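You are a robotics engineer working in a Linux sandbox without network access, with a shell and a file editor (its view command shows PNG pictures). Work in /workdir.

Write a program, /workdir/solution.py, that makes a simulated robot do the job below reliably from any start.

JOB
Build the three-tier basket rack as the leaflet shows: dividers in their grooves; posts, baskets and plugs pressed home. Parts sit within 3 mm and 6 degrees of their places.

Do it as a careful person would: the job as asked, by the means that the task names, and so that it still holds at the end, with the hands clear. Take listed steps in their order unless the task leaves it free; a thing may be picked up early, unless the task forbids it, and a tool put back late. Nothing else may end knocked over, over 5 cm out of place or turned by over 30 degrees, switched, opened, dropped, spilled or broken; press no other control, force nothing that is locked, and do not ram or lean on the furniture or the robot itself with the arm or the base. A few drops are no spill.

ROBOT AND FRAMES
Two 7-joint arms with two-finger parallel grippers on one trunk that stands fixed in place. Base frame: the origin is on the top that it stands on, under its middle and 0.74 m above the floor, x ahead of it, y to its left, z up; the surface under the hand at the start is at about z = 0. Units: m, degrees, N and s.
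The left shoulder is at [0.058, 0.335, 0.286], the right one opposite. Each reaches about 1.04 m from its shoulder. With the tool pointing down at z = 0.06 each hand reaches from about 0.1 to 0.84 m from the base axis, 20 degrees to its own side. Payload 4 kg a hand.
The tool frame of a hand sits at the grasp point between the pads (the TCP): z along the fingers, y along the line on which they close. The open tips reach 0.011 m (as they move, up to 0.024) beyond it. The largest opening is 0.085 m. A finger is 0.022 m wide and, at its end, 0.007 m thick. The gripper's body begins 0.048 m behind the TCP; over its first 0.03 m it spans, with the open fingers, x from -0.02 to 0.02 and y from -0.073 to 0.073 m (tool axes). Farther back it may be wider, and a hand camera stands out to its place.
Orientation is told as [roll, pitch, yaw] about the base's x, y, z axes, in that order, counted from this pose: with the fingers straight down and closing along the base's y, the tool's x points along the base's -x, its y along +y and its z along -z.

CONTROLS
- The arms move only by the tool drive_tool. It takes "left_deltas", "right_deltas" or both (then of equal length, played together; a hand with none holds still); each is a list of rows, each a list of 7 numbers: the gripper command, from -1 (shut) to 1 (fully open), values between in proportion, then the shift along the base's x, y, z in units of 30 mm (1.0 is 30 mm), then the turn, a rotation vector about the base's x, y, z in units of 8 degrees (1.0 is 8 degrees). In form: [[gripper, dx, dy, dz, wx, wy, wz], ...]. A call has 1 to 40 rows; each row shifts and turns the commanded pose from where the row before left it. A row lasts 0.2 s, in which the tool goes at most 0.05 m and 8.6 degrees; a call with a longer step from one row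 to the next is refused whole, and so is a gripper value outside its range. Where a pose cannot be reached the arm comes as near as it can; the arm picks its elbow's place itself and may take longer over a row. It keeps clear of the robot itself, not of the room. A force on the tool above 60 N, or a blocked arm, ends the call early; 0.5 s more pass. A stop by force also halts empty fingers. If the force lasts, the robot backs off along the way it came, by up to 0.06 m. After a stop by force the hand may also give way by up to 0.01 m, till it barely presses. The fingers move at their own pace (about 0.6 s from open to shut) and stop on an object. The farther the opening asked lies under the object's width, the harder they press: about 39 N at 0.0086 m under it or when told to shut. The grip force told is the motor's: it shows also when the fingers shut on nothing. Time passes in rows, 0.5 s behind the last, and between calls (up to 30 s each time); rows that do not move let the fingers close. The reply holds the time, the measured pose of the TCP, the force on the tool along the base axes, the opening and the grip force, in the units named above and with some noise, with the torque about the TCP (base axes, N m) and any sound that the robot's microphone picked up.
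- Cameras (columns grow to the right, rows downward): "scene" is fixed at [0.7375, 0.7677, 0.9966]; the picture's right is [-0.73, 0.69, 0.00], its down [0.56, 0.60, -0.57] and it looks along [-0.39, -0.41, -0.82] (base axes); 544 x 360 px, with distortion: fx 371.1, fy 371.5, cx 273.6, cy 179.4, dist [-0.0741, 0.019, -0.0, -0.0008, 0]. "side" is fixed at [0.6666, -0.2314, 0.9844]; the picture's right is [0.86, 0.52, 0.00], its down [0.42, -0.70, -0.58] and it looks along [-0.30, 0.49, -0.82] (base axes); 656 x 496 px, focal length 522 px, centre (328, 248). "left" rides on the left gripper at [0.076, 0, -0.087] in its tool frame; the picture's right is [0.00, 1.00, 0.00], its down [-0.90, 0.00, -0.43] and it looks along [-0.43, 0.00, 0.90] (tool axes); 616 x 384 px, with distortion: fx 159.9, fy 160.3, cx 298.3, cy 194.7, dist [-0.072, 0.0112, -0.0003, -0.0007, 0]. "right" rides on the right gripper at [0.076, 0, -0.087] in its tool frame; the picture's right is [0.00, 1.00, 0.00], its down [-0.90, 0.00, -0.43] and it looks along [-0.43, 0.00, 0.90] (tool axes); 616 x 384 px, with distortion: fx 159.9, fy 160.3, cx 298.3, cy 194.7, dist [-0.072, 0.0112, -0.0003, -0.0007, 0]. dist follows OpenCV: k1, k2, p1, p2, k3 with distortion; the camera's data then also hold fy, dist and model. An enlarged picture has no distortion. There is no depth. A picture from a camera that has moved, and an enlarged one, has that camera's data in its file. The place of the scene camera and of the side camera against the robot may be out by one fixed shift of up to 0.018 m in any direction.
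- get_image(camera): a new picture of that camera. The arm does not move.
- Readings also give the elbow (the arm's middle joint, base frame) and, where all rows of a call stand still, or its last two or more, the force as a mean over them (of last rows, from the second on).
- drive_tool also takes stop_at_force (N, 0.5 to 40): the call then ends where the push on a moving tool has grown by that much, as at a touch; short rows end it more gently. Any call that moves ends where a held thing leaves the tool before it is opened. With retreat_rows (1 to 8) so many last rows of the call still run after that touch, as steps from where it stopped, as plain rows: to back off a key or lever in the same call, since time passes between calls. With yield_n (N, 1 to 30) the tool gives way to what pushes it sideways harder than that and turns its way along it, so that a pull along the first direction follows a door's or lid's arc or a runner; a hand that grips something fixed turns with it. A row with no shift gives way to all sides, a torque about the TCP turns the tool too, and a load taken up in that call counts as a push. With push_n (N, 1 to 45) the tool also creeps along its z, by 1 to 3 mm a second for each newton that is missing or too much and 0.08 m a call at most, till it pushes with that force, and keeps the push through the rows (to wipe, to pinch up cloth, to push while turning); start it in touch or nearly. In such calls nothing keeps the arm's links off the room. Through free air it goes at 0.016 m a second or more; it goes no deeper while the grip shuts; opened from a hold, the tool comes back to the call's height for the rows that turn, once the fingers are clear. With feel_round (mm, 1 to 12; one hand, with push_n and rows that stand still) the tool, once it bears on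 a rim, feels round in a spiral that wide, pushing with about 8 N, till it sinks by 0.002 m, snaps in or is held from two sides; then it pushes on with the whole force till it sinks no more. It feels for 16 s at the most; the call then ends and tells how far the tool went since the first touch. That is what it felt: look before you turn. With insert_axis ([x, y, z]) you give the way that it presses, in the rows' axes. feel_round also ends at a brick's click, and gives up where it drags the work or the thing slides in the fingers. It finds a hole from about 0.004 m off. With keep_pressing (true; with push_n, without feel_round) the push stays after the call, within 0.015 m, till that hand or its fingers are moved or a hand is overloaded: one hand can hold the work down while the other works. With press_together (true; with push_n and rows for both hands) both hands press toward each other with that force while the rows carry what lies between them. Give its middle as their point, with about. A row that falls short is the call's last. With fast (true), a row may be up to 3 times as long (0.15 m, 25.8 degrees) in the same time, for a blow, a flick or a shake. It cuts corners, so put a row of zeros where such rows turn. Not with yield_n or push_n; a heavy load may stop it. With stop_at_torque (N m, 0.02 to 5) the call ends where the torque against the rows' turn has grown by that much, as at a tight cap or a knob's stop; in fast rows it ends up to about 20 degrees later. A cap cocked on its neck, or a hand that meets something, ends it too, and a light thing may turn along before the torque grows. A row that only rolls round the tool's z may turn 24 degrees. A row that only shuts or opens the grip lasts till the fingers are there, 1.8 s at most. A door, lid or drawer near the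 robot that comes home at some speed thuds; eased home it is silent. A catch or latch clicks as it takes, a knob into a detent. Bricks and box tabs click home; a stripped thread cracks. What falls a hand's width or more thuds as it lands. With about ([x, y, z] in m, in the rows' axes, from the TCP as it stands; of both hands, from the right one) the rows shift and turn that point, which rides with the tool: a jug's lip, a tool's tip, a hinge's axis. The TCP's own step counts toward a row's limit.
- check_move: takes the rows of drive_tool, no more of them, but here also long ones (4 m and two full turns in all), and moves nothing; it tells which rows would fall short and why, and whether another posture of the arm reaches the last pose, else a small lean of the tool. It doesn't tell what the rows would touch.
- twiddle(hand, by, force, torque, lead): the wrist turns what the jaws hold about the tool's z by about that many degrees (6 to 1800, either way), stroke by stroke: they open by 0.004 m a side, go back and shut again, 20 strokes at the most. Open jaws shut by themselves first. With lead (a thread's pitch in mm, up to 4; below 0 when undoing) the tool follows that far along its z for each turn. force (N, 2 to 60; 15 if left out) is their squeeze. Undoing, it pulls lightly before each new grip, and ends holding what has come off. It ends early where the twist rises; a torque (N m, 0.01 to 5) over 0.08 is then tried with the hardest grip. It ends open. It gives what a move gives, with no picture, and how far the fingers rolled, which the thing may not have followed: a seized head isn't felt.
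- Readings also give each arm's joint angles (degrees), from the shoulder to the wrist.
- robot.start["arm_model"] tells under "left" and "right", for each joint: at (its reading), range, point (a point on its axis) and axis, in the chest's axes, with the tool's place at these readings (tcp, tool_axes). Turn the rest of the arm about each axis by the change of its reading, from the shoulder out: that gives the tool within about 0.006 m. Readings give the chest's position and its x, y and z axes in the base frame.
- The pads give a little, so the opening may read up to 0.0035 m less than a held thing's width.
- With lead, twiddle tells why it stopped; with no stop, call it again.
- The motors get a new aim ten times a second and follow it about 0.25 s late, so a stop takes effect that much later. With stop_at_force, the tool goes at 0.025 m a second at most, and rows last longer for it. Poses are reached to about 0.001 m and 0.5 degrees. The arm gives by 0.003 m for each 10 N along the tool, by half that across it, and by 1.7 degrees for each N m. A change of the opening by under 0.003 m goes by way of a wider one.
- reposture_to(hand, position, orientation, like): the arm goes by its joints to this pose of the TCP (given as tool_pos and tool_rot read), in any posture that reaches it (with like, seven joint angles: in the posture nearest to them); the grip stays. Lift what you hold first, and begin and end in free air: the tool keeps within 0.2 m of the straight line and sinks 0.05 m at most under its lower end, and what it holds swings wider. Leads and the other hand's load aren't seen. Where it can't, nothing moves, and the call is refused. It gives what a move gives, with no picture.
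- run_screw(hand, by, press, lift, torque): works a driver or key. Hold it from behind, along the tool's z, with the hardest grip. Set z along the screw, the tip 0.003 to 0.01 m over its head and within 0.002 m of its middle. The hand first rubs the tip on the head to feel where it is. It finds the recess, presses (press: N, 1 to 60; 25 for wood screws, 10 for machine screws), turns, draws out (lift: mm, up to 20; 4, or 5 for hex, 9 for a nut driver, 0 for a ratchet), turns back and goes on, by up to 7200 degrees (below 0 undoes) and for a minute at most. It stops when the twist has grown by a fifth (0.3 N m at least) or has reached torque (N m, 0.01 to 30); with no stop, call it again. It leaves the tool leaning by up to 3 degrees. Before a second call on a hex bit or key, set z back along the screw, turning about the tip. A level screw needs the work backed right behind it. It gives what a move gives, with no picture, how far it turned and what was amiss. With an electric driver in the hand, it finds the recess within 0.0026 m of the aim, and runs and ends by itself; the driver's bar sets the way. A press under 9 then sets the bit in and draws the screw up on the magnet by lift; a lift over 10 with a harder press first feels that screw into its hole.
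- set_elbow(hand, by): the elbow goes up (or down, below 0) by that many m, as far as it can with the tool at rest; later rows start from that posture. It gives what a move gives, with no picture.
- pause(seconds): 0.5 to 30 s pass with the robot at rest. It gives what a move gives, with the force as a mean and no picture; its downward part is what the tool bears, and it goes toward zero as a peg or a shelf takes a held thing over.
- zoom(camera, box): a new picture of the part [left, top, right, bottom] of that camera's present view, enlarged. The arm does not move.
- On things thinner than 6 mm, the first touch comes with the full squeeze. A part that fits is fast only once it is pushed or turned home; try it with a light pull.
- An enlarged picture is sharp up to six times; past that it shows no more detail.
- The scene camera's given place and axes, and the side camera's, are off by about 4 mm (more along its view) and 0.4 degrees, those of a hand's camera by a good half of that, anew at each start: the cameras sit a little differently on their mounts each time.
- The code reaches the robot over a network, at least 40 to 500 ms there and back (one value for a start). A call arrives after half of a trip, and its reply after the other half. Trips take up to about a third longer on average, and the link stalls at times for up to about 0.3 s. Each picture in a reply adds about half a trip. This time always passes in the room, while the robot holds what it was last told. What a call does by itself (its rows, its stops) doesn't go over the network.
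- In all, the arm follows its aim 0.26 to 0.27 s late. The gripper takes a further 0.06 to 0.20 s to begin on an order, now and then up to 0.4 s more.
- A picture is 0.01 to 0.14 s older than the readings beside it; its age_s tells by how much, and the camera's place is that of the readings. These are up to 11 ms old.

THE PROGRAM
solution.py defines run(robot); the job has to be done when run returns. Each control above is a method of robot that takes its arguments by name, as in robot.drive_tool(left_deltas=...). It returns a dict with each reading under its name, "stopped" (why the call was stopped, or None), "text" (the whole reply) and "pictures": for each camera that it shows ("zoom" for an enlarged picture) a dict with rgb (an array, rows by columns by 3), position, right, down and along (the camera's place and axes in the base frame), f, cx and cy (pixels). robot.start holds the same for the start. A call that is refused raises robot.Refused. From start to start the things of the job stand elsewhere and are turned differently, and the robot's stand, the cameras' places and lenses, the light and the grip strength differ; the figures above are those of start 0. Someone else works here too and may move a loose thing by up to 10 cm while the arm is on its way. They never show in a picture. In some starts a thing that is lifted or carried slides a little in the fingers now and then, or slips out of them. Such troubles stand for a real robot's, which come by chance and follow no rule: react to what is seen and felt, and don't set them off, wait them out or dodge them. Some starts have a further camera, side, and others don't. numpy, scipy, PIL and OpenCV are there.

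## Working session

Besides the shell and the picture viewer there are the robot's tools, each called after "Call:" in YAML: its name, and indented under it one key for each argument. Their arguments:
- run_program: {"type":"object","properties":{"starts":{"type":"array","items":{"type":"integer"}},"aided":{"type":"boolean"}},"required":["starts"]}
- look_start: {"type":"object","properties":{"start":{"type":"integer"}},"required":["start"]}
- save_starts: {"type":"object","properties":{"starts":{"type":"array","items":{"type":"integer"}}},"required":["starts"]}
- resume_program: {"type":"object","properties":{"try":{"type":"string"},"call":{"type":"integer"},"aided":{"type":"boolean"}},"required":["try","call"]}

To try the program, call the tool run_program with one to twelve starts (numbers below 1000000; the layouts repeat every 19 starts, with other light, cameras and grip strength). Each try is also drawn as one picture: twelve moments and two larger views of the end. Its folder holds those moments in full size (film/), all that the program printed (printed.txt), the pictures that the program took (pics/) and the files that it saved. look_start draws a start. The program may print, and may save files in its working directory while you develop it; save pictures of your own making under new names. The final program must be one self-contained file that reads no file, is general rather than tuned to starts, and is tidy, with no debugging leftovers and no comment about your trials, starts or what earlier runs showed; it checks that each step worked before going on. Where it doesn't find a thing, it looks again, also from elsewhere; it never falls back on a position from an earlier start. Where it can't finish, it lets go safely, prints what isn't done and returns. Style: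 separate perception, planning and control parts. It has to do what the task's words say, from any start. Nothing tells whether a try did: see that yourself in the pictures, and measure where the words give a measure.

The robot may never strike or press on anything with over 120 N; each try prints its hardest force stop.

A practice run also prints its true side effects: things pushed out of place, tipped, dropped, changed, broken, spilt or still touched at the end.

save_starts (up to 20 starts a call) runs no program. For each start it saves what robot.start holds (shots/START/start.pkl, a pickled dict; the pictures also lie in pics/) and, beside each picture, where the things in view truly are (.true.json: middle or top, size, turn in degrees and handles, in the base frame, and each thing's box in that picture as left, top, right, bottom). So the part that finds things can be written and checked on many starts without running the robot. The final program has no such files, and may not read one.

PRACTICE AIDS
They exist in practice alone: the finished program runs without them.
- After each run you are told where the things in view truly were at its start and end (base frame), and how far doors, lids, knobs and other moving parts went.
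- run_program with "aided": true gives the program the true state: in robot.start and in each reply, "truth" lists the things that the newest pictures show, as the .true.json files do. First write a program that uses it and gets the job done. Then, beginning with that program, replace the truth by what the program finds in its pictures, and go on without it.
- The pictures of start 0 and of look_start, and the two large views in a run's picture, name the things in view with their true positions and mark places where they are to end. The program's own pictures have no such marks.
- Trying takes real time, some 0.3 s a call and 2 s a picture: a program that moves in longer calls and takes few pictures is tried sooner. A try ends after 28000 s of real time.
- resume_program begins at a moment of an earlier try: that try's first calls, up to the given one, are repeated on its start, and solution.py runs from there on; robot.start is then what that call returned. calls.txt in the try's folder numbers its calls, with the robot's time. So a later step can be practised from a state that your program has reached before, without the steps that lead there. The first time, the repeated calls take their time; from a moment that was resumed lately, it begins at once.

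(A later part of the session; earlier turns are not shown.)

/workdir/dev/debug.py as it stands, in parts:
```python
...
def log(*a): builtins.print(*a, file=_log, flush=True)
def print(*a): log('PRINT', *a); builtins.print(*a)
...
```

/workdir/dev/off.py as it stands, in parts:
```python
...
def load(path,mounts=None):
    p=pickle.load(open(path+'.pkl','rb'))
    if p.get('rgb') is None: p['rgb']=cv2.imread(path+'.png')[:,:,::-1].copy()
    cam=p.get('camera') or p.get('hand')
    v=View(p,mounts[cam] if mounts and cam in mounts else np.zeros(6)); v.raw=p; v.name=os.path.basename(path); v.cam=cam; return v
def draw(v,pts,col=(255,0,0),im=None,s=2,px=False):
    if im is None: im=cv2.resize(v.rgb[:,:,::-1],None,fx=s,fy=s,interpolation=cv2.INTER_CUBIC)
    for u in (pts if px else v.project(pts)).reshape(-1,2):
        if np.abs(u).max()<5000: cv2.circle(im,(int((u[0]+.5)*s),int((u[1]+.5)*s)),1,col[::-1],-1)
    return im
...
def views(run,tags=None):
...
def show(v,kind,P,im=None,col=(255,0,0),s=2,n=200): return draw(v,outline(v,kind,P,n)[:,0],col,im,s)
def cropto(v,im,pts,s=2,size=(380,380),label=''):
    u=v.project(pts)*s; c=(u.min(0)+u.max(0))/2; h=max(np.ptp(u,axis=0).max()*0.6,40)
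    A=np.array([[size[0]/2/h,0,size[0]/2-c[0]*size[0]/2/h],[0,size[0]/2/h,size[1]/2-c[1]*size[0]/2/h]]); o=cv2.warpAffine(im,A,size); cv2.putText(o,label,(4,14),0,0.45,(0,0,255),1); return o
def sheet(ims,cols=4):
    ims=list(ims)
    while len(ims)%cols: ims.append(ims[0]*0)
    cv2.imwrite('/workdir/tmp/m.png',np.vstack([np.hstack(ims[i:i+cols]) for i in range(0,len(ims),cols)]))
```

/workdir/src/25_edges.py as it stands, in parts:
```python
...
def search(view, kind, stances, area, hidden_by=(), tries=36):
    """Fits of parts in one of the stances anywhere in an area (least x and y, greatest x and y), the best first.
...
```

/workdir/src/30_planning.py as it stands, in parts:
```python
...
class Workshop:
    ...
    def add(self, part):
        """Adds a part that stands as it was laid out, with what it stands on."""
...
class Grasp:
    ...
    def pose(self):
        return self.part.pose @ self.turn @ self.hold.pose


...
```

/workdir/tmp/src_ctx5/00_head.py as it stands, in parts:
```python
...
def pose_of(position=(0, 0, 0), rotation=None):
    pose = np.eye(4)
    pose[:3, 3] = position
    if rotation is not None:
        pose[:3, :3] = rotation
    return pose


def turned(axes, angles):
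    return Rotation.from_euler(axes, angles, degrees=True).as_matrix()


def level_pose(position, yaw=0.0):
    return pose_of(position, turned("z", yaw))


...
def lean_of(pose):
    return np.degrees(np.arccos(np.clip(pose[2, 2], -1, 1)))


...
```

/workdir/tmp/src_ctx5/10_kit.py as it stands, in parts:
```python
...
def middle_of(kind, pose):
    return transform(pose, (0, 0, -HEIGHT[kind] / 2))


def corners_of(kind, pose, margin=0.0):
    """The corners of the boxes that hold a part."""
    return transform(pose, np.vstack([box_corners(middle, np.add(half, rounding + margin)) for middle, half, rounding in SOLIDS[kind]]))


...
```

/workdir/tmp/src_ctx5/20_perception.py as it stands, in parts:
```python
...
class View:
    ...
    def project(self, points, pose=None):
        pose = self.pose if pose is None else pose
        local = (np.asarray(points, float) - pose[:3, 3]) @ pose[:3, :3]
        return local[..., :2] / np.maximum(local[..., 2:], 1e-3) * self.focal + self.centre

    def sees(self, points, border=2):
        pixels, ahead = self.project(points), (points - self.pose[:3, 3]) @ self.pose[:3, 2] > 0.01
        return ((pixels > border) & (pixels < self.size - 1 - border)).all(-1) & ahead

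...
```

View /workdir/tmp/m.png

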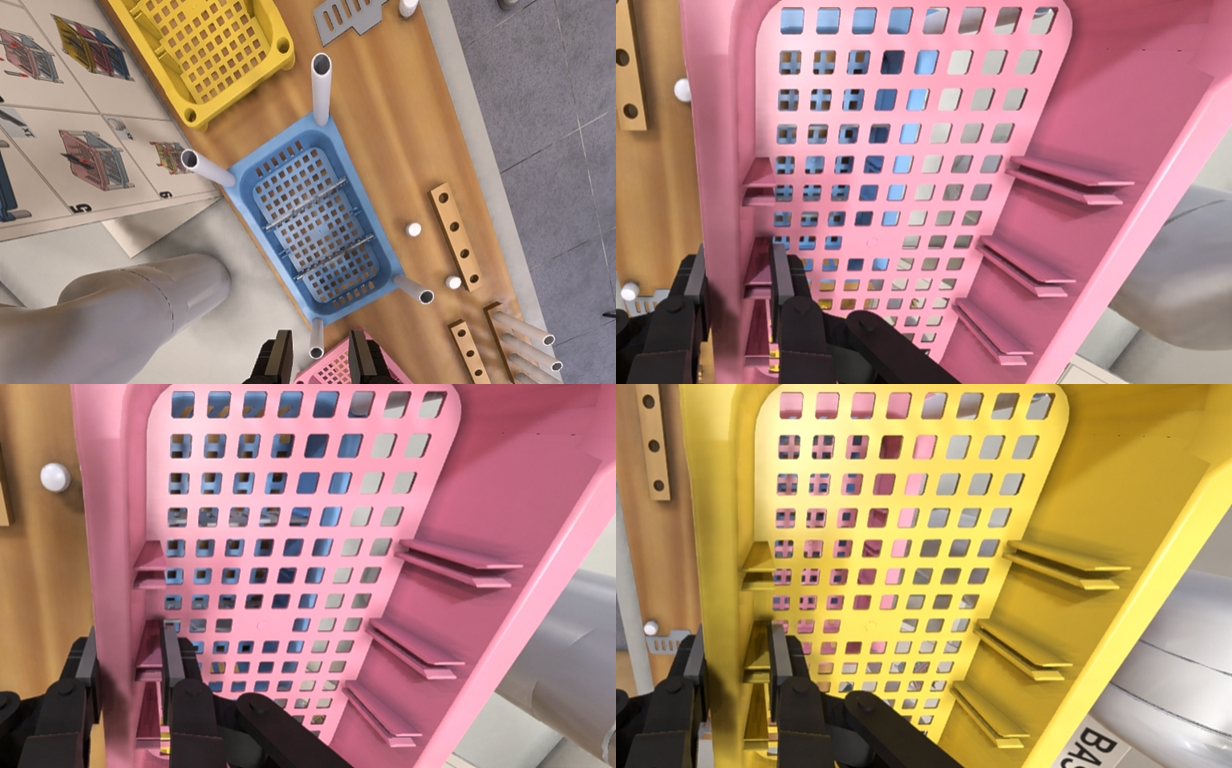

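```bash
cd /workdir && cat > tmp/t5.py <<'E'
exec(open('/workdir/dev/off.py').read())
import re
ims=[]
for d in sorted(glob.glob('/workdir/runs/016_*')):
    L=open(d+'/log.txt').read().split('\n'); n=0; last=None; lastp=None; seen=set(); M=pickle.load(open(d+'/mounts.pk','rb')); tr=None
    for l in L:
        m=re.match(r'#(\d+)',l)
        if m: n=int(m[1])
        if 'zoom' in l and '_examine' in l: last=n
        m=re.match(r'  @find (post|plug|divider) \[(.*?)\] \[(.*?)\]',l)
        if m: lastp=(m[1],pose_of(np.array(m[2].split(),float)/1000,turned('xyz',np.array(m[3].split(),float))),last)
        if l.startswith('PRINT') and lastp and re.search('cannot be taken|shut at|met something|cannot meet|come free',l):
            k,P,c=lastp; key=(k,tuple((middle_of(k,P)/0.04).round()))
            if key in seen or lastp[0] not in l: continue
            seen.add(key); v=load(f'{d}/c{c-0:04d}',M)
            im=show(v,k,P,s=2,n=70); lab=f"{d.split('start')[1]}#{c} "+re.search('cannot be taken|shut at \d+|met something|cannot meet|come free',l)[0]
            print(lab,k,(middle_of(k,P)*1000).round(),round(lean_of(P)))
            ims.append(cropto(v,im,corners_of(k,P,0.025),size=(256,256),label=lab))
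sheet(ims,5)
E
python tmp/t5.py 2>/dev/null
```

```text
10#147 met something post [281.  -8.  20.] 90
10#407 cannot be taken divider [387. 581.  26.] 62
12#313 met something divider [448. 507.  13.] 90
13#359 shut at 0 divider [212. 301. 154.] 87
13#449 cannot meet divider [210. 299. 155.] 88
13#511 shut at 0 post [375.  86.  22.] 90
13#619 cannot meet divider [388. 661.  28.] 90
13#940 cannot be taken plug [357. 358.  24.] 94
16#104 cannot be taken divider [234. 281.  73.] 25
16#133 cannot be taken divider [385. 685.  38.] 0
16#146 cannot be taken divider [385. 550.  38.] 0
4#244 shut at 9 divider [384. 548.  39.] 4
5#577 cannot be taken post [423. -26.  78.] 0
5#691 cannot be taken post [124. 774.  26.] 89
6#438 shut at 2 post [351. 340.  30.] 90
6#523 cannot be taken post [214. 342. 142.] 90
7#437 shut at 0 plug [344. 275.  23.] 92
7#471 shut at 0 plug [204.  53.  30.] 174
7#516 cannot be taken plug [275. 145.  26.] 179
8#153 cannot be taken divider [392. 514.  39.] 0
8#304 cannot meet divider [359. 326.  16.] 90
9#452 cannot be taken plug [373. 349.  24.] 0
9#509 cannot be taken plug [319. 440.  26.] 180
```

View /workdir/tmp/m.png

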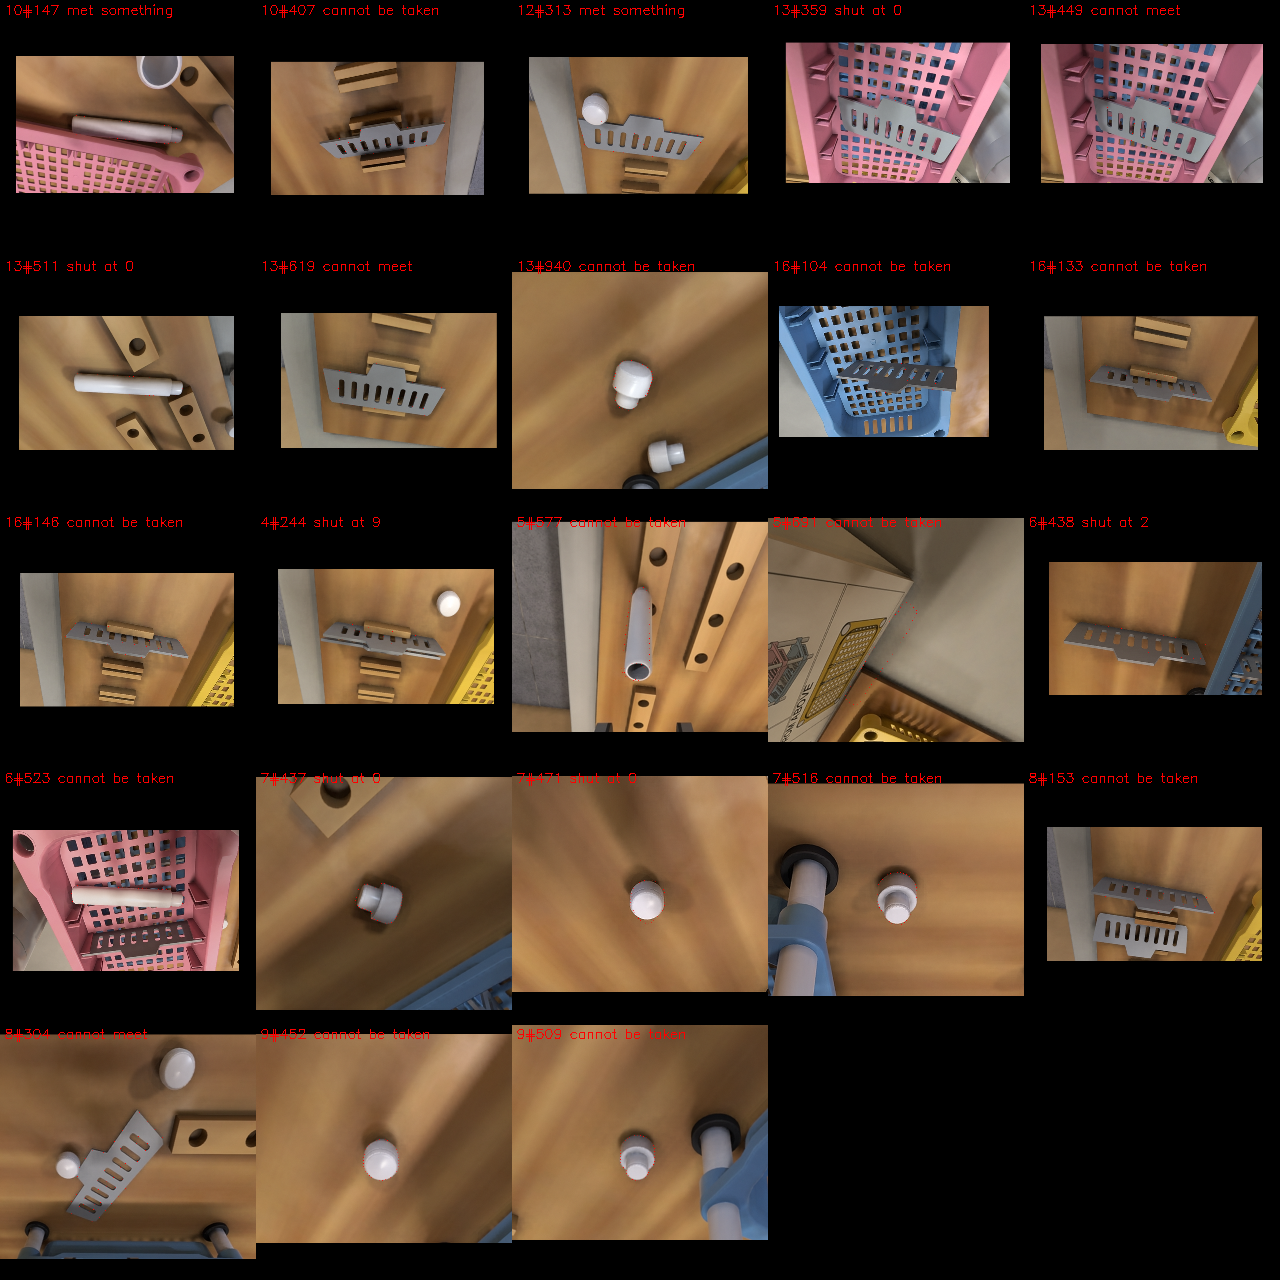

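```bash
cd /workdir
f() { awk -v a=$2 -v b=$3 '/^#[0-9]+/{n=substr($1,2)+0} n>=a && n<=b' runs/016_start$1/log.txt; }; f 7 437 445 | grep -v "repos" | cut -c1-165; echo; dev/ev runs/016_start4 700 | head -8; n=$(dev/ev runs/016_start4 700 | grep "did not go in" | head -1 | cut -d: -f1); f 4 $((n-40)) $n | grep "@best\|@entered\|TRUE.*plug\|@bring\|g=-1.00 d=.0. 0. 0..  ->" | cut -c1-170 | head -14; echo; grep -h "@pin_down" runs/016_*/log.txt | awk '{k=$2; s=int($3*10); c[k" "s]++} END{for(i in c) print i, c[i]}' | sort | tr '\n' ';'
```

```text
#437 zoom left _examine
  @pin_down plug 0.66 [334.3 269.4  22.9] [150.5  88.1  -0.9] mid [344.4 274.9  23.3] lean 92 from [343. 274.  24.] lean 0 (12.6s)
  @find plug [334.3 269.4  22.9] [180.   88.3  28.6] (19.8s)
  @choose_grasp ===== plug [0.1624 0.1441 0.0229] left hold 2.08 passing=False cost 2.83 (2.6s)
#438 t=1438.8 l drive g=-0.05 d=[0. 0. 0.]  -> [0.3613, 0.2591, 0.1953] [-0.2, -20.2, 140.0] F[-0.2, -0.2, 0.2] T[0.01, 0.0, 0.01] w=0.04 
#441 zoom left confirm
  @search plug 0.77@[172, 147, 24] (0.2s)
  @confirm True [171.9 146.6  35.4] [0. 0. 0.] (0.2s)
#443 t=1449.1 l drive g=-0.05 d=[ -0.2   0.2 -49.8] stop=6 -> [0.1704, 0.1418, 0.0511] [0.0, -25.0, 89.8] F[0.0, -0.2, 0.1] T[0.03, -0.02, -0.01] w=0.04 
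#445 t=1451.4 l drive g=-1.00 d=[0. 0. 0.]  -> [0.1717, 0.1408, 0.0512] [0.0, -24.9, 89.8] F[1.5, -0.2, -0.7] T[0.01, 0.01, 0.02] w=0.0 

738: plug: the plug did not go in
771: plug: the plug did not go in
830: plug: the plug did not go in
851: plug: the plug did not go in
884: plug: the plug did not go in
884: GIVEN UP plug a step keeps failing
890: The rack is built.
      TRUE domed plug [0.285, 0.408, 0.333] yaw -60.0 tilt 0
  @bring seat [284.1 408.8 295.1] [-0.2  0.1 59.7] (0.5s)
  @entered plug True touch [-0.9  0.6  5.1] then [-0.2  1.5 -0.4]
      TRUE domed plug [0.284, 0.19, 0.283] yaw 39.0 tilt 0
      TRUE domed plug [0.284, 0.41, 0.283] yaw -60.0 tilt 0
#713 t=2724.0 l drive g=-1.00 d=[0. 0. 0.]  -> [0.3323, 0.5065, 0.0491] [0.1, -0.1, -120.0] F[-0.2, 0.4, 0.2] T[0.01, 0.01, 0.02] w=0.0205 
  @bring seat [150.2 410.4 294.9] [   0.1    0.  -135.1] (0.6s)
  @entered plug True touch [-0.1 -0.9  5.2] then [ 0.9  0.9 -0.3]
#729 t=2754.3 l drive g=-1.00 d=[0. 0. 0.]  -> [0.4769, 0.243, 0.0354] [0.1, 0.0, 179.9] F[0.0, -0.7, 1.1] T[-0.01, -0.01, -0.03] w=0.0197 
  @bring seat [150.3 190.6 295.1] [ -0.1   0.1 119.7] (0.7s)
  @entered plug False touch [ 0.9 -0.5  8.5] then [ 1.  -0.7  8. ]

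divider 1 4;divider 2 7;divider 3 1;divider 4 6;divider 5 27;divider 6 6;divider 7 1;plug 1 4;plug 2 125;plug 3 59;plug 5 3;plug 6 6;plug 7 8;plug 8 4;post 1 4;post 2 29;post 3 24;post 4 4;post 5 10;post 6 11;post 7 7;post 8 1;post 9 1;
```

```bash
cd /workdir && cat > tmp/t6.py <<'E'
import re,glob,pickle,numpy as np
for d in sorted(glob.glob('/workdir/runs/016_*')):
    n=0;out=[]
    for l in open(d+'/log.txt'):
        m=re.match(r'#(\d+) zoom',l)
        if m: n=int(m[1])
        m=re.match(r'  @pin_down (\w+) ([\d.]+) .* mid \[(.*?)\] lean (\d+)',l)
        if m:
            T=pickle.load(open(f'{d}/c{n:04d}.pkl','rb'))['readings']['truth']; mid=np.array(m[3].split(),float)/1000
            c=[(np.linalg.norm(mid-t['centre']),t['tilt']) for t in T if m[1] in t['name']]
            dist,tilt=min(c) if c else (9,0)
            out.append((m[1],float(m[2]),dist,int(m[4]),tilt,d.split('start')[1],n))
    globals().setdefault('A',[]).extend(out)
for k in ('post','divider','plug'):
    t=sorted(a[1] for a in A if a[0]==k and a[2]<0.008); f=sorted(a[1] for a in A if a[0]==k and a[2]>=0.008)
    print(k,'true',len(t),t[:14],'other',len(f),f[-16:])
    print('   err mm',np.percentile([a[2]*1000 for a in A if a[0]==k and a[2]<0.008],[50,80,95]).round(1),'lean wrong',[(a[5],a[6],a[1],a[3],a[4]) for a in A if a[0]==k and a[2]<0.008 and abs(a[3]-a[4])>12][:8])
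E
python tmp/t6.py; dev/ev runs/016_start17 0 900 | grep -i divider | head
```

```text
post true 29 [0.5, 0.51, 0.52, 0.53, 0.55, 0.56, 0.56, 0.57, 0.58, 0.59, 0.61, 0.61, 0.61, 0.65] other 62 [0.33, 0.33, 0.34, 0.34, 0.35, 0.35, 0.35, 0.36, 0.36, 0.37, 0.39, 0.41, 0.42, 0.42, 0.49, 0.66]
   err mm [1.9 2.3 2.6] lean wrong []
divider true 40 [0.41, 0.41, 0.45, 0.47, 0.47, 0.48, 0.5, 0.5, 0.51, 0.51, 0.51, 0.51, 0.51, 0.52] other 12 [0.17, 0.18, 0.18, 0.19, 0.2, 0.21, 0.22, 0.23, 0.23, 0.24, 0.25, 0.33]
   err mm [1.8 2.3 2.8] lean wrong []
plug true 10 [0.59, 0.63, 0.63, 0.67, 0.69, 0.7, 0.72, 0.76, 0.78, 0.84] other 199 [0.36, 0.37, 0.37, 0.37, 0.38, 0.54, 0.56, 0.66, 0.69, 0.7, 0.7, 0.72, 0.73, 0.81, 0.83, 0.85]
   err mm [1.9 2.5 4.8] lean wrong [('7', 471, 0.59, 174, 0)]
54: @DROP divider at [0.3059 0.3241 0.2232]
56: divider: the divider slipped from the fingers
178: @DROP divider at [0.2177 0.2595 0.1361]
180: divider: the divider slipped from the fingers
182: @find divider [217.7 260.2 76.5] [ 0.4 0.1 -179.9] (0.7s)
318: divider: the divider is not where it was seen
326: @find divider [384.6 684.3 62.7] [ 0. 0. -0.1] (32.5s)
732: GIVEN UP divider a further divider is not to be seen
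```

```bash
cd /workdir && f() { awk -v a=$2 -v b=$3 '/^#[0-9]+/{n=substr($1,2)+0} n>=a && n<=b' runs/016_start$1/log.txt; }; f 4 724 750 | grep "zoom\|@" | cut -c1-140; f 17 56 75 | grep "zoom\|@" | cut -c1-150 | head -8; cat > tmp/t2.py <<'E'
exec(open('/workdir/dev/off.py').read())
def near(run,lo,hi): return [load(f[:-4],pickle.load(open(f'/workdir/runs/{run}/mounts.pk','rb'))) for f in sorted(glob.glob(f'/workdir/runs/{run}/c*.pkl')) if lo<=int(f[-8:-4])<=hi]
V=near('016_start4',724,750)[:4]+near('016_start17',56,66)[:2]
print([v.name for v in V])
sheet([cv2.resize(v.rgb[:,:,::-1],(400,250)) for v in V],3)
E
python tmp/t2.py
```

```text
#726 zoom left confirm
  @search plug 0.52@[477, 243, 11] (0.2s)
  @confirm True [476.6 243.3  22.9] [0. 0. 0.] (0.2s)
#733 zoom left bring
  @sight_basket yellow 99 [216.9 300.3 282.7] [  0.1  -0.1 -90.3] d=[-0.   0.9  0. ] [ 0.   0.  -0.2] (0.2s)
  @bring seat [150.3 190.6 295.1] [ -0.1   0.1 119.7] (0.7s)
  @entered plug False touch [ 0.9 -0.5  8.5] then [ 1.  -0.7  8. ]
#741 zoom right _side_view
  @best plug 0.00 [150.6 190.7 345. ] [ -0.1   0.3 119.9] d=[-0.  0.  0.] [0. 0. 0.] foot=[0. 0. 0.] (0.1s)
#742 zoom left bring
  @sight_basket yellow 99 [216.7 300.1 282.7] [  0.1  -0.1 -90.3] d=[ 0.1 -0.2  0. ] [ 0. -0. -0.] (0.1s)
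  @bring seat [150.1 190.5 295.1] [ -0.1   0.1 119.7] (0.8s)
  @entered plug False touch [0.3 0.2 8.7] then [ 1.  -0.8  7.8]
  @entered plug False touch [3.7 0.1 9. ] then [ 3.3 -0.7  8.1]
#58 zoom left _shots
  @search divider 0.39@[317, 301, 36] (23.7s)
#60 zoom left _examine
#63 zoom left _examine
#65 zoom left _examine
  @pin_down divider 0.18 [319.3 304.   71.8] [1.1 6.  8.8] mid [316.7 304.1  47.4] lean 6 from [317. 301.  36.] lean 0 (6.6s)
#67 zoom left _shots
  @search divider 0.33@[188, 320, 39] (7.3s)
['c0726', 'c0733', 'c0741', 'c0742', 'c0058', 'c0060']
```

View /workdir/tmp/m.png

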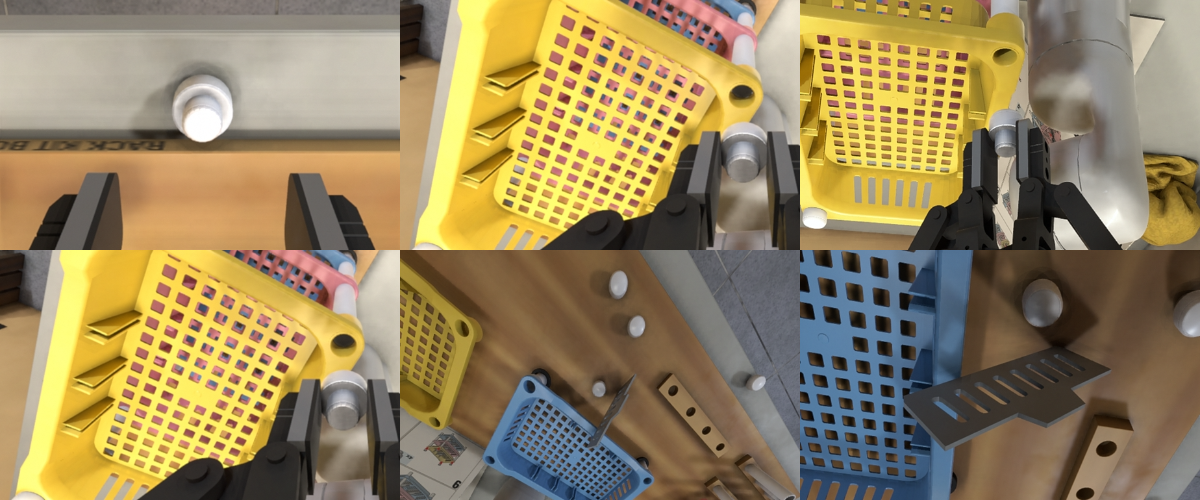

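```bash
cd /workdir && grep -A22 "@survey" runs/016_start4/log.txt | grep plug; grep "@search plug" runs/016_start4/log.txt | head -8 | cut -c1-110; dev/ev runs/016_start4 600 740 | grep -i plug; grep -h "@confirm\|@search plug" runs/01[56]_*/log.txt | grep -B1 "@confirm" | grep "@search plug" | awk '{print substr($3,1,4)}' | sort | tr '\n' ' '; cat > tmp/t2.py <<'E'
exec(open('/workdir/dev/off.py').read())
V=views('016_start4',('_sweep',))[:8]
ims=[]
for v in V:
    P=level_pose((0.477,0.243,0.023))
    if v.sees(P[None,:3,3]).all(): ims.append(cropto(v,draw(v,np.zeros((0,3))),corners_of('plug',P,0.01),size=(200,200),label=v.name))
sheet(ims,6)
E
python tmp/t2.py
```

```text
    plug [396.7 313.9  35. ] [0. 0. 0.]
    plug [474.  242.9  23. ] [0. 0. 0.]
    plug [327.7 504.8  23. ] [0. 0. 0.]
    plug [344.2 224.3  23. ] [0. 0. 0.]
  @search plug 0.33@[311, -105, 11] 0.31@[423, -134, 24] 0.31@[352, -78, 23] (1.8s)
  @search plug 0.94@[397, 314, 23] 0.87@[474, 243, 11] 0.80@[345, 227, 12] 0.37@[447, -117, 23] 0.30@[448, -11
  @search plug 0.82@[329, 507, 12] 0.81@[394, 307, 11] 0.71@[344, 217, 11] 0.45@[474, 246, 11] 0.36@[84, 468, 
  @search plug 0.67@[328, 497, 11] 0.40@[84, 769, 12] 0.40@[81, 690, 11] 0.38@[84, 744, 12] 0.35@[140, 733, 24
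  @search plug 0.31@[505, -154, 23] (1.5s)
  @search plug 0.94@[348, 228, 23] 0.93@[397, 314, 23] 0.52@[474, 240, 11] (1.6s)
  @search plug 0.93@[396, 313, 24] 0.92@[333, 507, 24] 0.86@[474, 243, 11] 0.80@[344, 224, 11] 0.30@[505, 513,
  @search plug 0.81@[328, 505, 12] 0.33@[86, 472, 11] 0.31@[507, 704, 12] 0.31@[335, 690, 11] (1.3s)
664: @DROP plug at [0.3556 0.1484 0.3229]
666: plug: the plug slipped from the fingers
676: @find plug [347.1 150.2 35.2] [0. 0. 2.] (22.5s)
738: plug: the plug did not go in
(0.1 (0.2 0.35 0.35 0.36 0.36 0.37 0.37 0.37 0.52 0.56 0.63 0.69 0.75 0.76 0.76 0.77 0.77 0.77 0.77 0.78 0.79 0.80 0.81 0.81 0.82 0.83 0.84 0.85 0.85 0.85 0.85 0.85 0.86 0.86 0.86 0.88 0.89 0.89 0.89 0.89 0.90 0.90 0.90 0.91 0.91 0.91 0.91 0.91 0.92 0.92 0.92 0.92 0.94 0.94 0.94 
```

View /workdir/tmp/m.png

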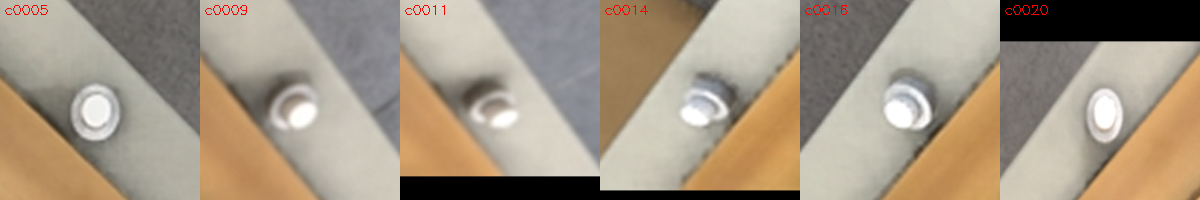

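```bash
cd /workdir
cat > tmp/t2.py <<'E'
exec(open('/workdir/dev/off.py').read())
import re
ims=[]
for d in sorted(glob.glob('/workdir/runs/016_*'))+['/workdir/runs/014_start1']:
    txt=open(d+'/log.txt').read(); blk=txt[txt.index('@survey'):]; blk=blk[:blk.index('@choose')]
    M=pickle.load(open(d+'/mounts.pk','rb'))
    V=[load(f[:-4],M) for f in sorted(glob.glob(d+'/c*.pkl'))[:8]]
    P=[level_pose(np.array(m.split(),float)/1000) for m in re.findall(r'plug \[(.*?)\]',blk)]
    for p in P:
        def q(v):
            r=v.pose[:3,3]-p[:3,3]; return v.sees(p[None,:3,3],25).all()*(np.hypot(*r[:2])/np.linalg.norm(r))/np.linalg.norm(r)**2
        v=max(V,key=q); u=v.project(middle_of('plug',p)); A=np.array([[2.5,0,50-2.5*u[0]],[0,2.5,55-2.5*u[1]]]); o=cv2.warpAffine(v.rgb[:,:,::-1],A,(100,100),flags=cv2.INTER_CUBIC)
        cv2.putText(o,f"{d.split('start')[1]}:{p[0,3]*1000:.0f},{p[1,3]*1000:.0f}",(1,10),0,0.36,(0,0,255),1); ims.append(o)
    ims+=[ims[0]*0]*(4-len(P))
sheet(ims,12)
E
python tmp/t2.py
```

```text
(no output)
```

View /workdir/tmp/m.png

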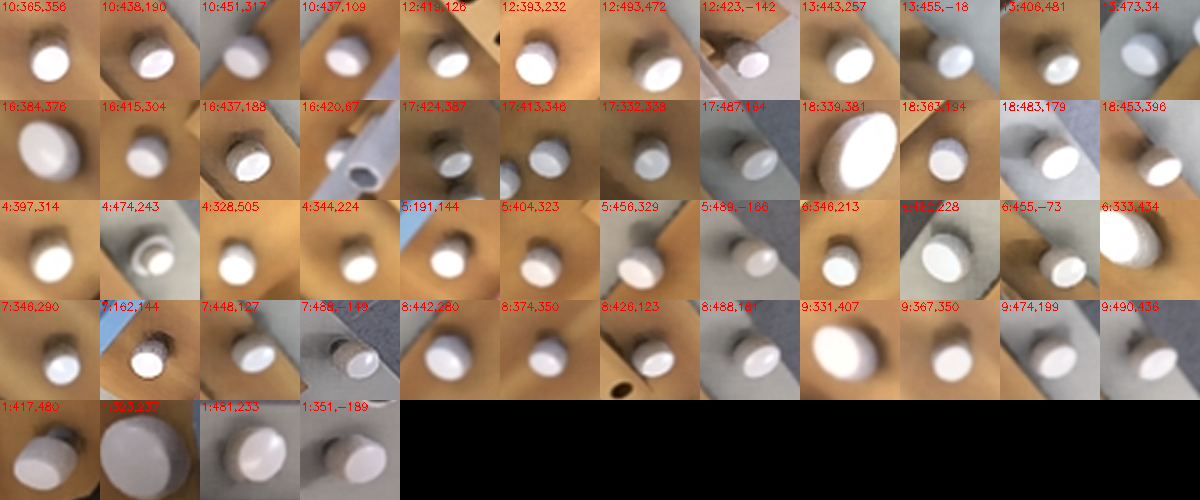

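```bash
cd /workdir && wc -l src/*.py && cat src/00_head.py src/10_kit.py
```

```text
   114 src/00_head.py
   149 src/10_kit.py
   265 src/20_perception.py
   346 src/25_edges.py
   560 src/30_planning.py
   209 src/40_control.py
   236 src/50_scout.py
   290 src/60_job.py
  2169 total
"""Builds the three-tier basket rack.

The parts of this file, in order: the kit's measures, perception, planning, control and the job.
Poses are 4 x 4 matrices in the base frame; lengths are in m, angles in degrees unless named otherwise.
"""
import heapq
import itertools
from contextlib import contextmanager
from dataclasses import dataclass, replace

import cv2
import numpy as np
from scipy.optimize import least_squares
from scipy.spatial.transform import Rotation

HANDS = ("left", "right")
UP = np.array([0.0, 0.0, 1.0])


class Trouble(Exception):
    """A step did not work."""


class Lost(Trouble):
    """A part is not where it was thought to be; it may be round the place."""

    def __init__(self, part, what, place=None):
        super().__init__(f"the {part.name} {what}")
        self.part, self.place = part, part.pose[:3, 3] if place is None else place


class Hopeless(Exception):
    """The job cannot go on."""


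# ======================================================================================
# Poses
# ======================================================================================

def pose_of(position=(0, 0, 0), rotation=None):
    pose = np.eye(4)
    pose[:3, 3] = position
    if rotation is not None:
        pose[:3, :3] = rotation
    return pose


def turned(axes, angles):
    return Rotation.from_euler(axes, angles, degrees=True).as_matrix()


def level_pose(position, yaw=0.0):
    return pose_of(position, turned("z", yaw))


FINGERS_DOWN = np.diag([-1.0, 1.0, -1.0])


def tool_pose(position, yaw=0.0, pitch=0.0, roll=0.0):
    return pose_of(position, turned("xyz", [roll, pitch, yaw]) @ FINGERS_DOWN)


def shifted(pose, shift):
    moved = pose.copy()
    moved[..., :3, 3] += shift
    return moved


def inverse(pose):
    return np.linalg.inv(pose)


def transform(pose, points):
    return np.asarray(points, float) @ pose[:3, :3].T + pose[:3, 3]


def nudged(pose, step):
    """The pose after a shift and a rotation vector (rad), both in its own axes."""
    return pose @ pose_of(step[:3], Rotation.from_rotvec(step[3:6]).as_matrix())


def yaw_of(pose):
    return bearing_of(pose[:3, 0])


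def lean_of(pose):
    return np.degrees(np.arccos(np.clip(pose[2, 2], -1, 1)))


def angle_between(a, b):
    return np.degrees(Rotation.from_matrix(a[:3, :3].T @ b[:3, :3]).magnitude())


def gap_between(a, b):
    return np.linalg.norm(a[:3, 3] - b[:3, 3])


def unit(vectors):
    vectors = np.asarray(vectors, float)
    return vectors / np.maximum(np.linalg.norm(vectors, axis=-1, keepdims=True), 1e-12)


def bearing_of(direction):
    return np.degrees(np.arctan2(direction[1], direction[0]))


def lattice(*axes):
    return np.array(list(itertools.product(*axes)), float)


def box_corners(middle, half):
    return np.asarray(middle, float) + lattice((-1, 1), (-1, 1), (-1, 1)) * half


# ======================================================================================
# The kit. Each part's frame sits in the middle of its top, z up, x along its long side.
# ======================================================================================

TABLE, BOARD = 0.0, 0.012
BLUE_TOP = BOARD + 0.060
RIM = (0.114, 0.068)
BASKET_HEIGHT = 0.048
SOCKETS = lattice((-0.110, 0.110), (-0.066, 0.066), (0,))
TIER = 0.105
POST_LENGTH, POST_RADIUS, SPIGOT = 0.105, 0.0085, 0.012
DIVIDER_HEIGHT = 0.049
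PLUG_HEIGHT, PLUG_RADIUS, PLUG_DOME = 0.023, 0.010, 0.0125
HEIGHT = {"basket": BASKET_HEIGHT, "post": POST_LENGTH, "divider": DIVIDER_HEIGHT, "plug": PLUG_HEIGHT}
COUNT = {"basket": 3, "post": 8, "divider": 4, "plug": 4}

# The room that is left free for the leaflet, which leans behind the kit, counted from the blue basket.
LEAFLET_PLACE, LEAFLET_HALF = (-0.183, 0.31, 0.068), (0.01, 0.22, 0.16)

# Solids as rounded boxes: middle, half sizes, rounding.
SOLIDS = {
    "basket": [((0, s * 0.071, -0.026), (0.115, 0.007, 0.022), 0) for s in (-1, 1)]
    + [((s * 0.115, 0, -0.024), (0.007, 0.078, 0.024), 0) for s in (-1, 1)]
    + [((0, 0, -0.046), (0.110, 0.066, 0.002), 0)],
    "post": [((0, 0, -POST_LENGTH / 2), (0, 0, POST_LENGTH / 2 - 0.006), POST_RADIUS)],
    "divider": [((0, 0, -0.031), (0.061, 0.0012, 0.018), 0), ((0, 0, -0.007), (0.018, 0.0012, 0.007), 0)],
    "plug": [((0, 0, -PLUG_HEIGHT / 2), (0, 0, 0.003), PLUG_RADIUS)],
    "leg": [((0, 0, -0.030), (0, 0, 0.020), 0.009), ((0, 0, -0.056), (0.008, 0.008, 0), 0.006)],
    "post holder": [((0, 0, -0.101), (0.014, 0.014, 0.006), 0.001)],
    "divider holder": [((0, 0, -0.040), (0.027, 0.008, 0.009), 0)],
    "ground": [((0, 0, -0.05), (1.5, 1.5, 0.05), 0)],
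}


def _balls(points, radius):
    return np.column_stack([points, np.full(len(points), radius)])


# The same solids as balls (x, y, z, radius), for a part that is carried.
BALLS = {
    "basket": np.vstack([
        _balls(lattice(np.linspace(-0.114, 0.114, 13), (-0.070, 0.070), (-0.008,)), 0.008),
        _balls(lattice((-0.114, 0.114), np.linspace(-0.05, 0.05, 6), (-0.008,)), 0.008),
        _balls(lattice(np.linspace(-0.099, 0.099, 11), np.linspace(-0.055, 0.055, 6), (-0.040,)), 0.008)]),
    "post": _balls(lattice((0,), (0,), np.linspace(-0.097, -0.008, 9)), POST_RADIUS),
    "divider": _balls(lattice(np.linspace(-0.057, 0.057, 11), (0,), (-0.045, -0.031, -0.017)), 0.004),
    "plug": _balls(lattice((0,), (0,), (-0.009, -0.014)), 0.009),
}


@dataclass(eq=False)
class Part:
    kind: str
    pose: np.ndarray
    colour: str = ""
    fitted: bool = False
    examined: bool = False

    @property
    def name(self):
        return f"{self.colour} {self.kind}".strip()

    @property
    def fallen(self):
        return lean_of(self.pose) > 35


def symmetries_of(kind):
    return np.array([level_pose((0, 0, 0), yaw) for yaw in range(0, 360, 15 if kind in ("post", "plug") else 180)])


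def turned_like(kind, pose, other):
    """Of the poses that are the same for the part, the one nearest to another."""
    return min(pose @ symmetries_of(kind), key=lambda option: angle_between(option, other))


def misplacement(kind, pose, seat):
    """The most that a part is off a seat to the side, and the most that it is too high or too low."""
    marks = {"basket": SOCKETS, "divider": lattice((-0.055, 0.055), (0,), (-0.013, -0.045))}.get(kind, [(0, 0, 0), -HEIGHT[kind] * UP])
    misses = transform(turned_like(kind, pose, seat), marks) - transform(seat, marks)
    return np.linalg.norm(misses[:, :2], axis=1).max(), np.abs(misses[:, 2]).max()


def is_home(kind, pose, seat):
    return np.less(misplacement(kind, pose, seat), (0.0045, 0.0025)).all()


def has_entered(kind, pose, seat):
    return np.less(misplacement(kind, pose, seat), (0.006, 0.009)).all()


def middle_of(kind, pose):
    return transform(pose, (0, 0, -HEIGHT[kind] / 2))


def corners_of(kind, pose, margin=0.0):
    """The corners of the boxes that hold a part."""
    return transform(pose, np.vstack([box_corners(middle, np.add(half, rounding + margin)) for middle, half, rounding in SOLIDS[kind]]))


def laid(kind, yaw, surface):
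    """The pose of a part that lies over the origin: a divider on its face, another with its x down."""
    rotation = turned("z", yaw) @ turned("x" if kind == "divider" else "y", 90)
    rise = {"post": POST_RADIUS, "plug": PLUG_RADIUS, "divider": 0.0012}[kind]
    return pose_of((surface + rise) * UP + rotation[:, 2] * HEIGHT[kind] / 2, rotation)


def standing(kind, surface):
    """The poses, over the origin, in which a part may stand on a surface or in its holder."""
    top = surface + HEIGHT[kind] + (0.0025 if kind == "post" else 0)
    return [level_pose(top * UP, yaw) for yaw in np.arange(0, 180, 7.5 if kind == "divider" else 180)]


def lying(kind, surface):
    """The poses, over the origin, in which a part may lie after a fall."""
    poses = [laid(kind, yaw, surface) for yaw in np.arange(0, 360, 20 if kind == "plug" else 7.5)]
    return poses + ([pose_of(surface * UP, turned("y", 180))] if kind == "plug" else [])


@dataclass(eq=False)
class Slot:
    """A part's place in the frame of the basket that bears it."""
    kind: str
    base: str
    pose: np.ndarray
    colour: str = ""
    filled: bool = False

    @property
    def name(self):
        return f"{self.colour} {self.kind} on the {self.base} basket".strip()


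def leaflet():
    """The leaflet's steps after the first, which stands built; the slots of a step have no order."""
    def dividers(base, *places):
        return [Slot("divider", base, level_pose((x, 0, 0.004), 90)) for x in places]

    def corners(kind, base, rise):
        return [Slot(kind, base, pose_of(socket + rise * UP)) for socket in SOCKETS]

    def basket(colour, base):
        return [Slot("basket", base, pose_of(TIER * UP), colour)]

    return [dividers("blue", -0.040, 0.040), corners("post", "blue", POST_LENGTH - SPIGOT), basket("pink", "blue"),
            dividers("pink", 0), corners("post", "pink", POST_LENGTH - SPIGOT), basket("yellow", "pink"),
            dividers("yellow", 0), corners("plug", "yellow", PLUG_DOME)]
```

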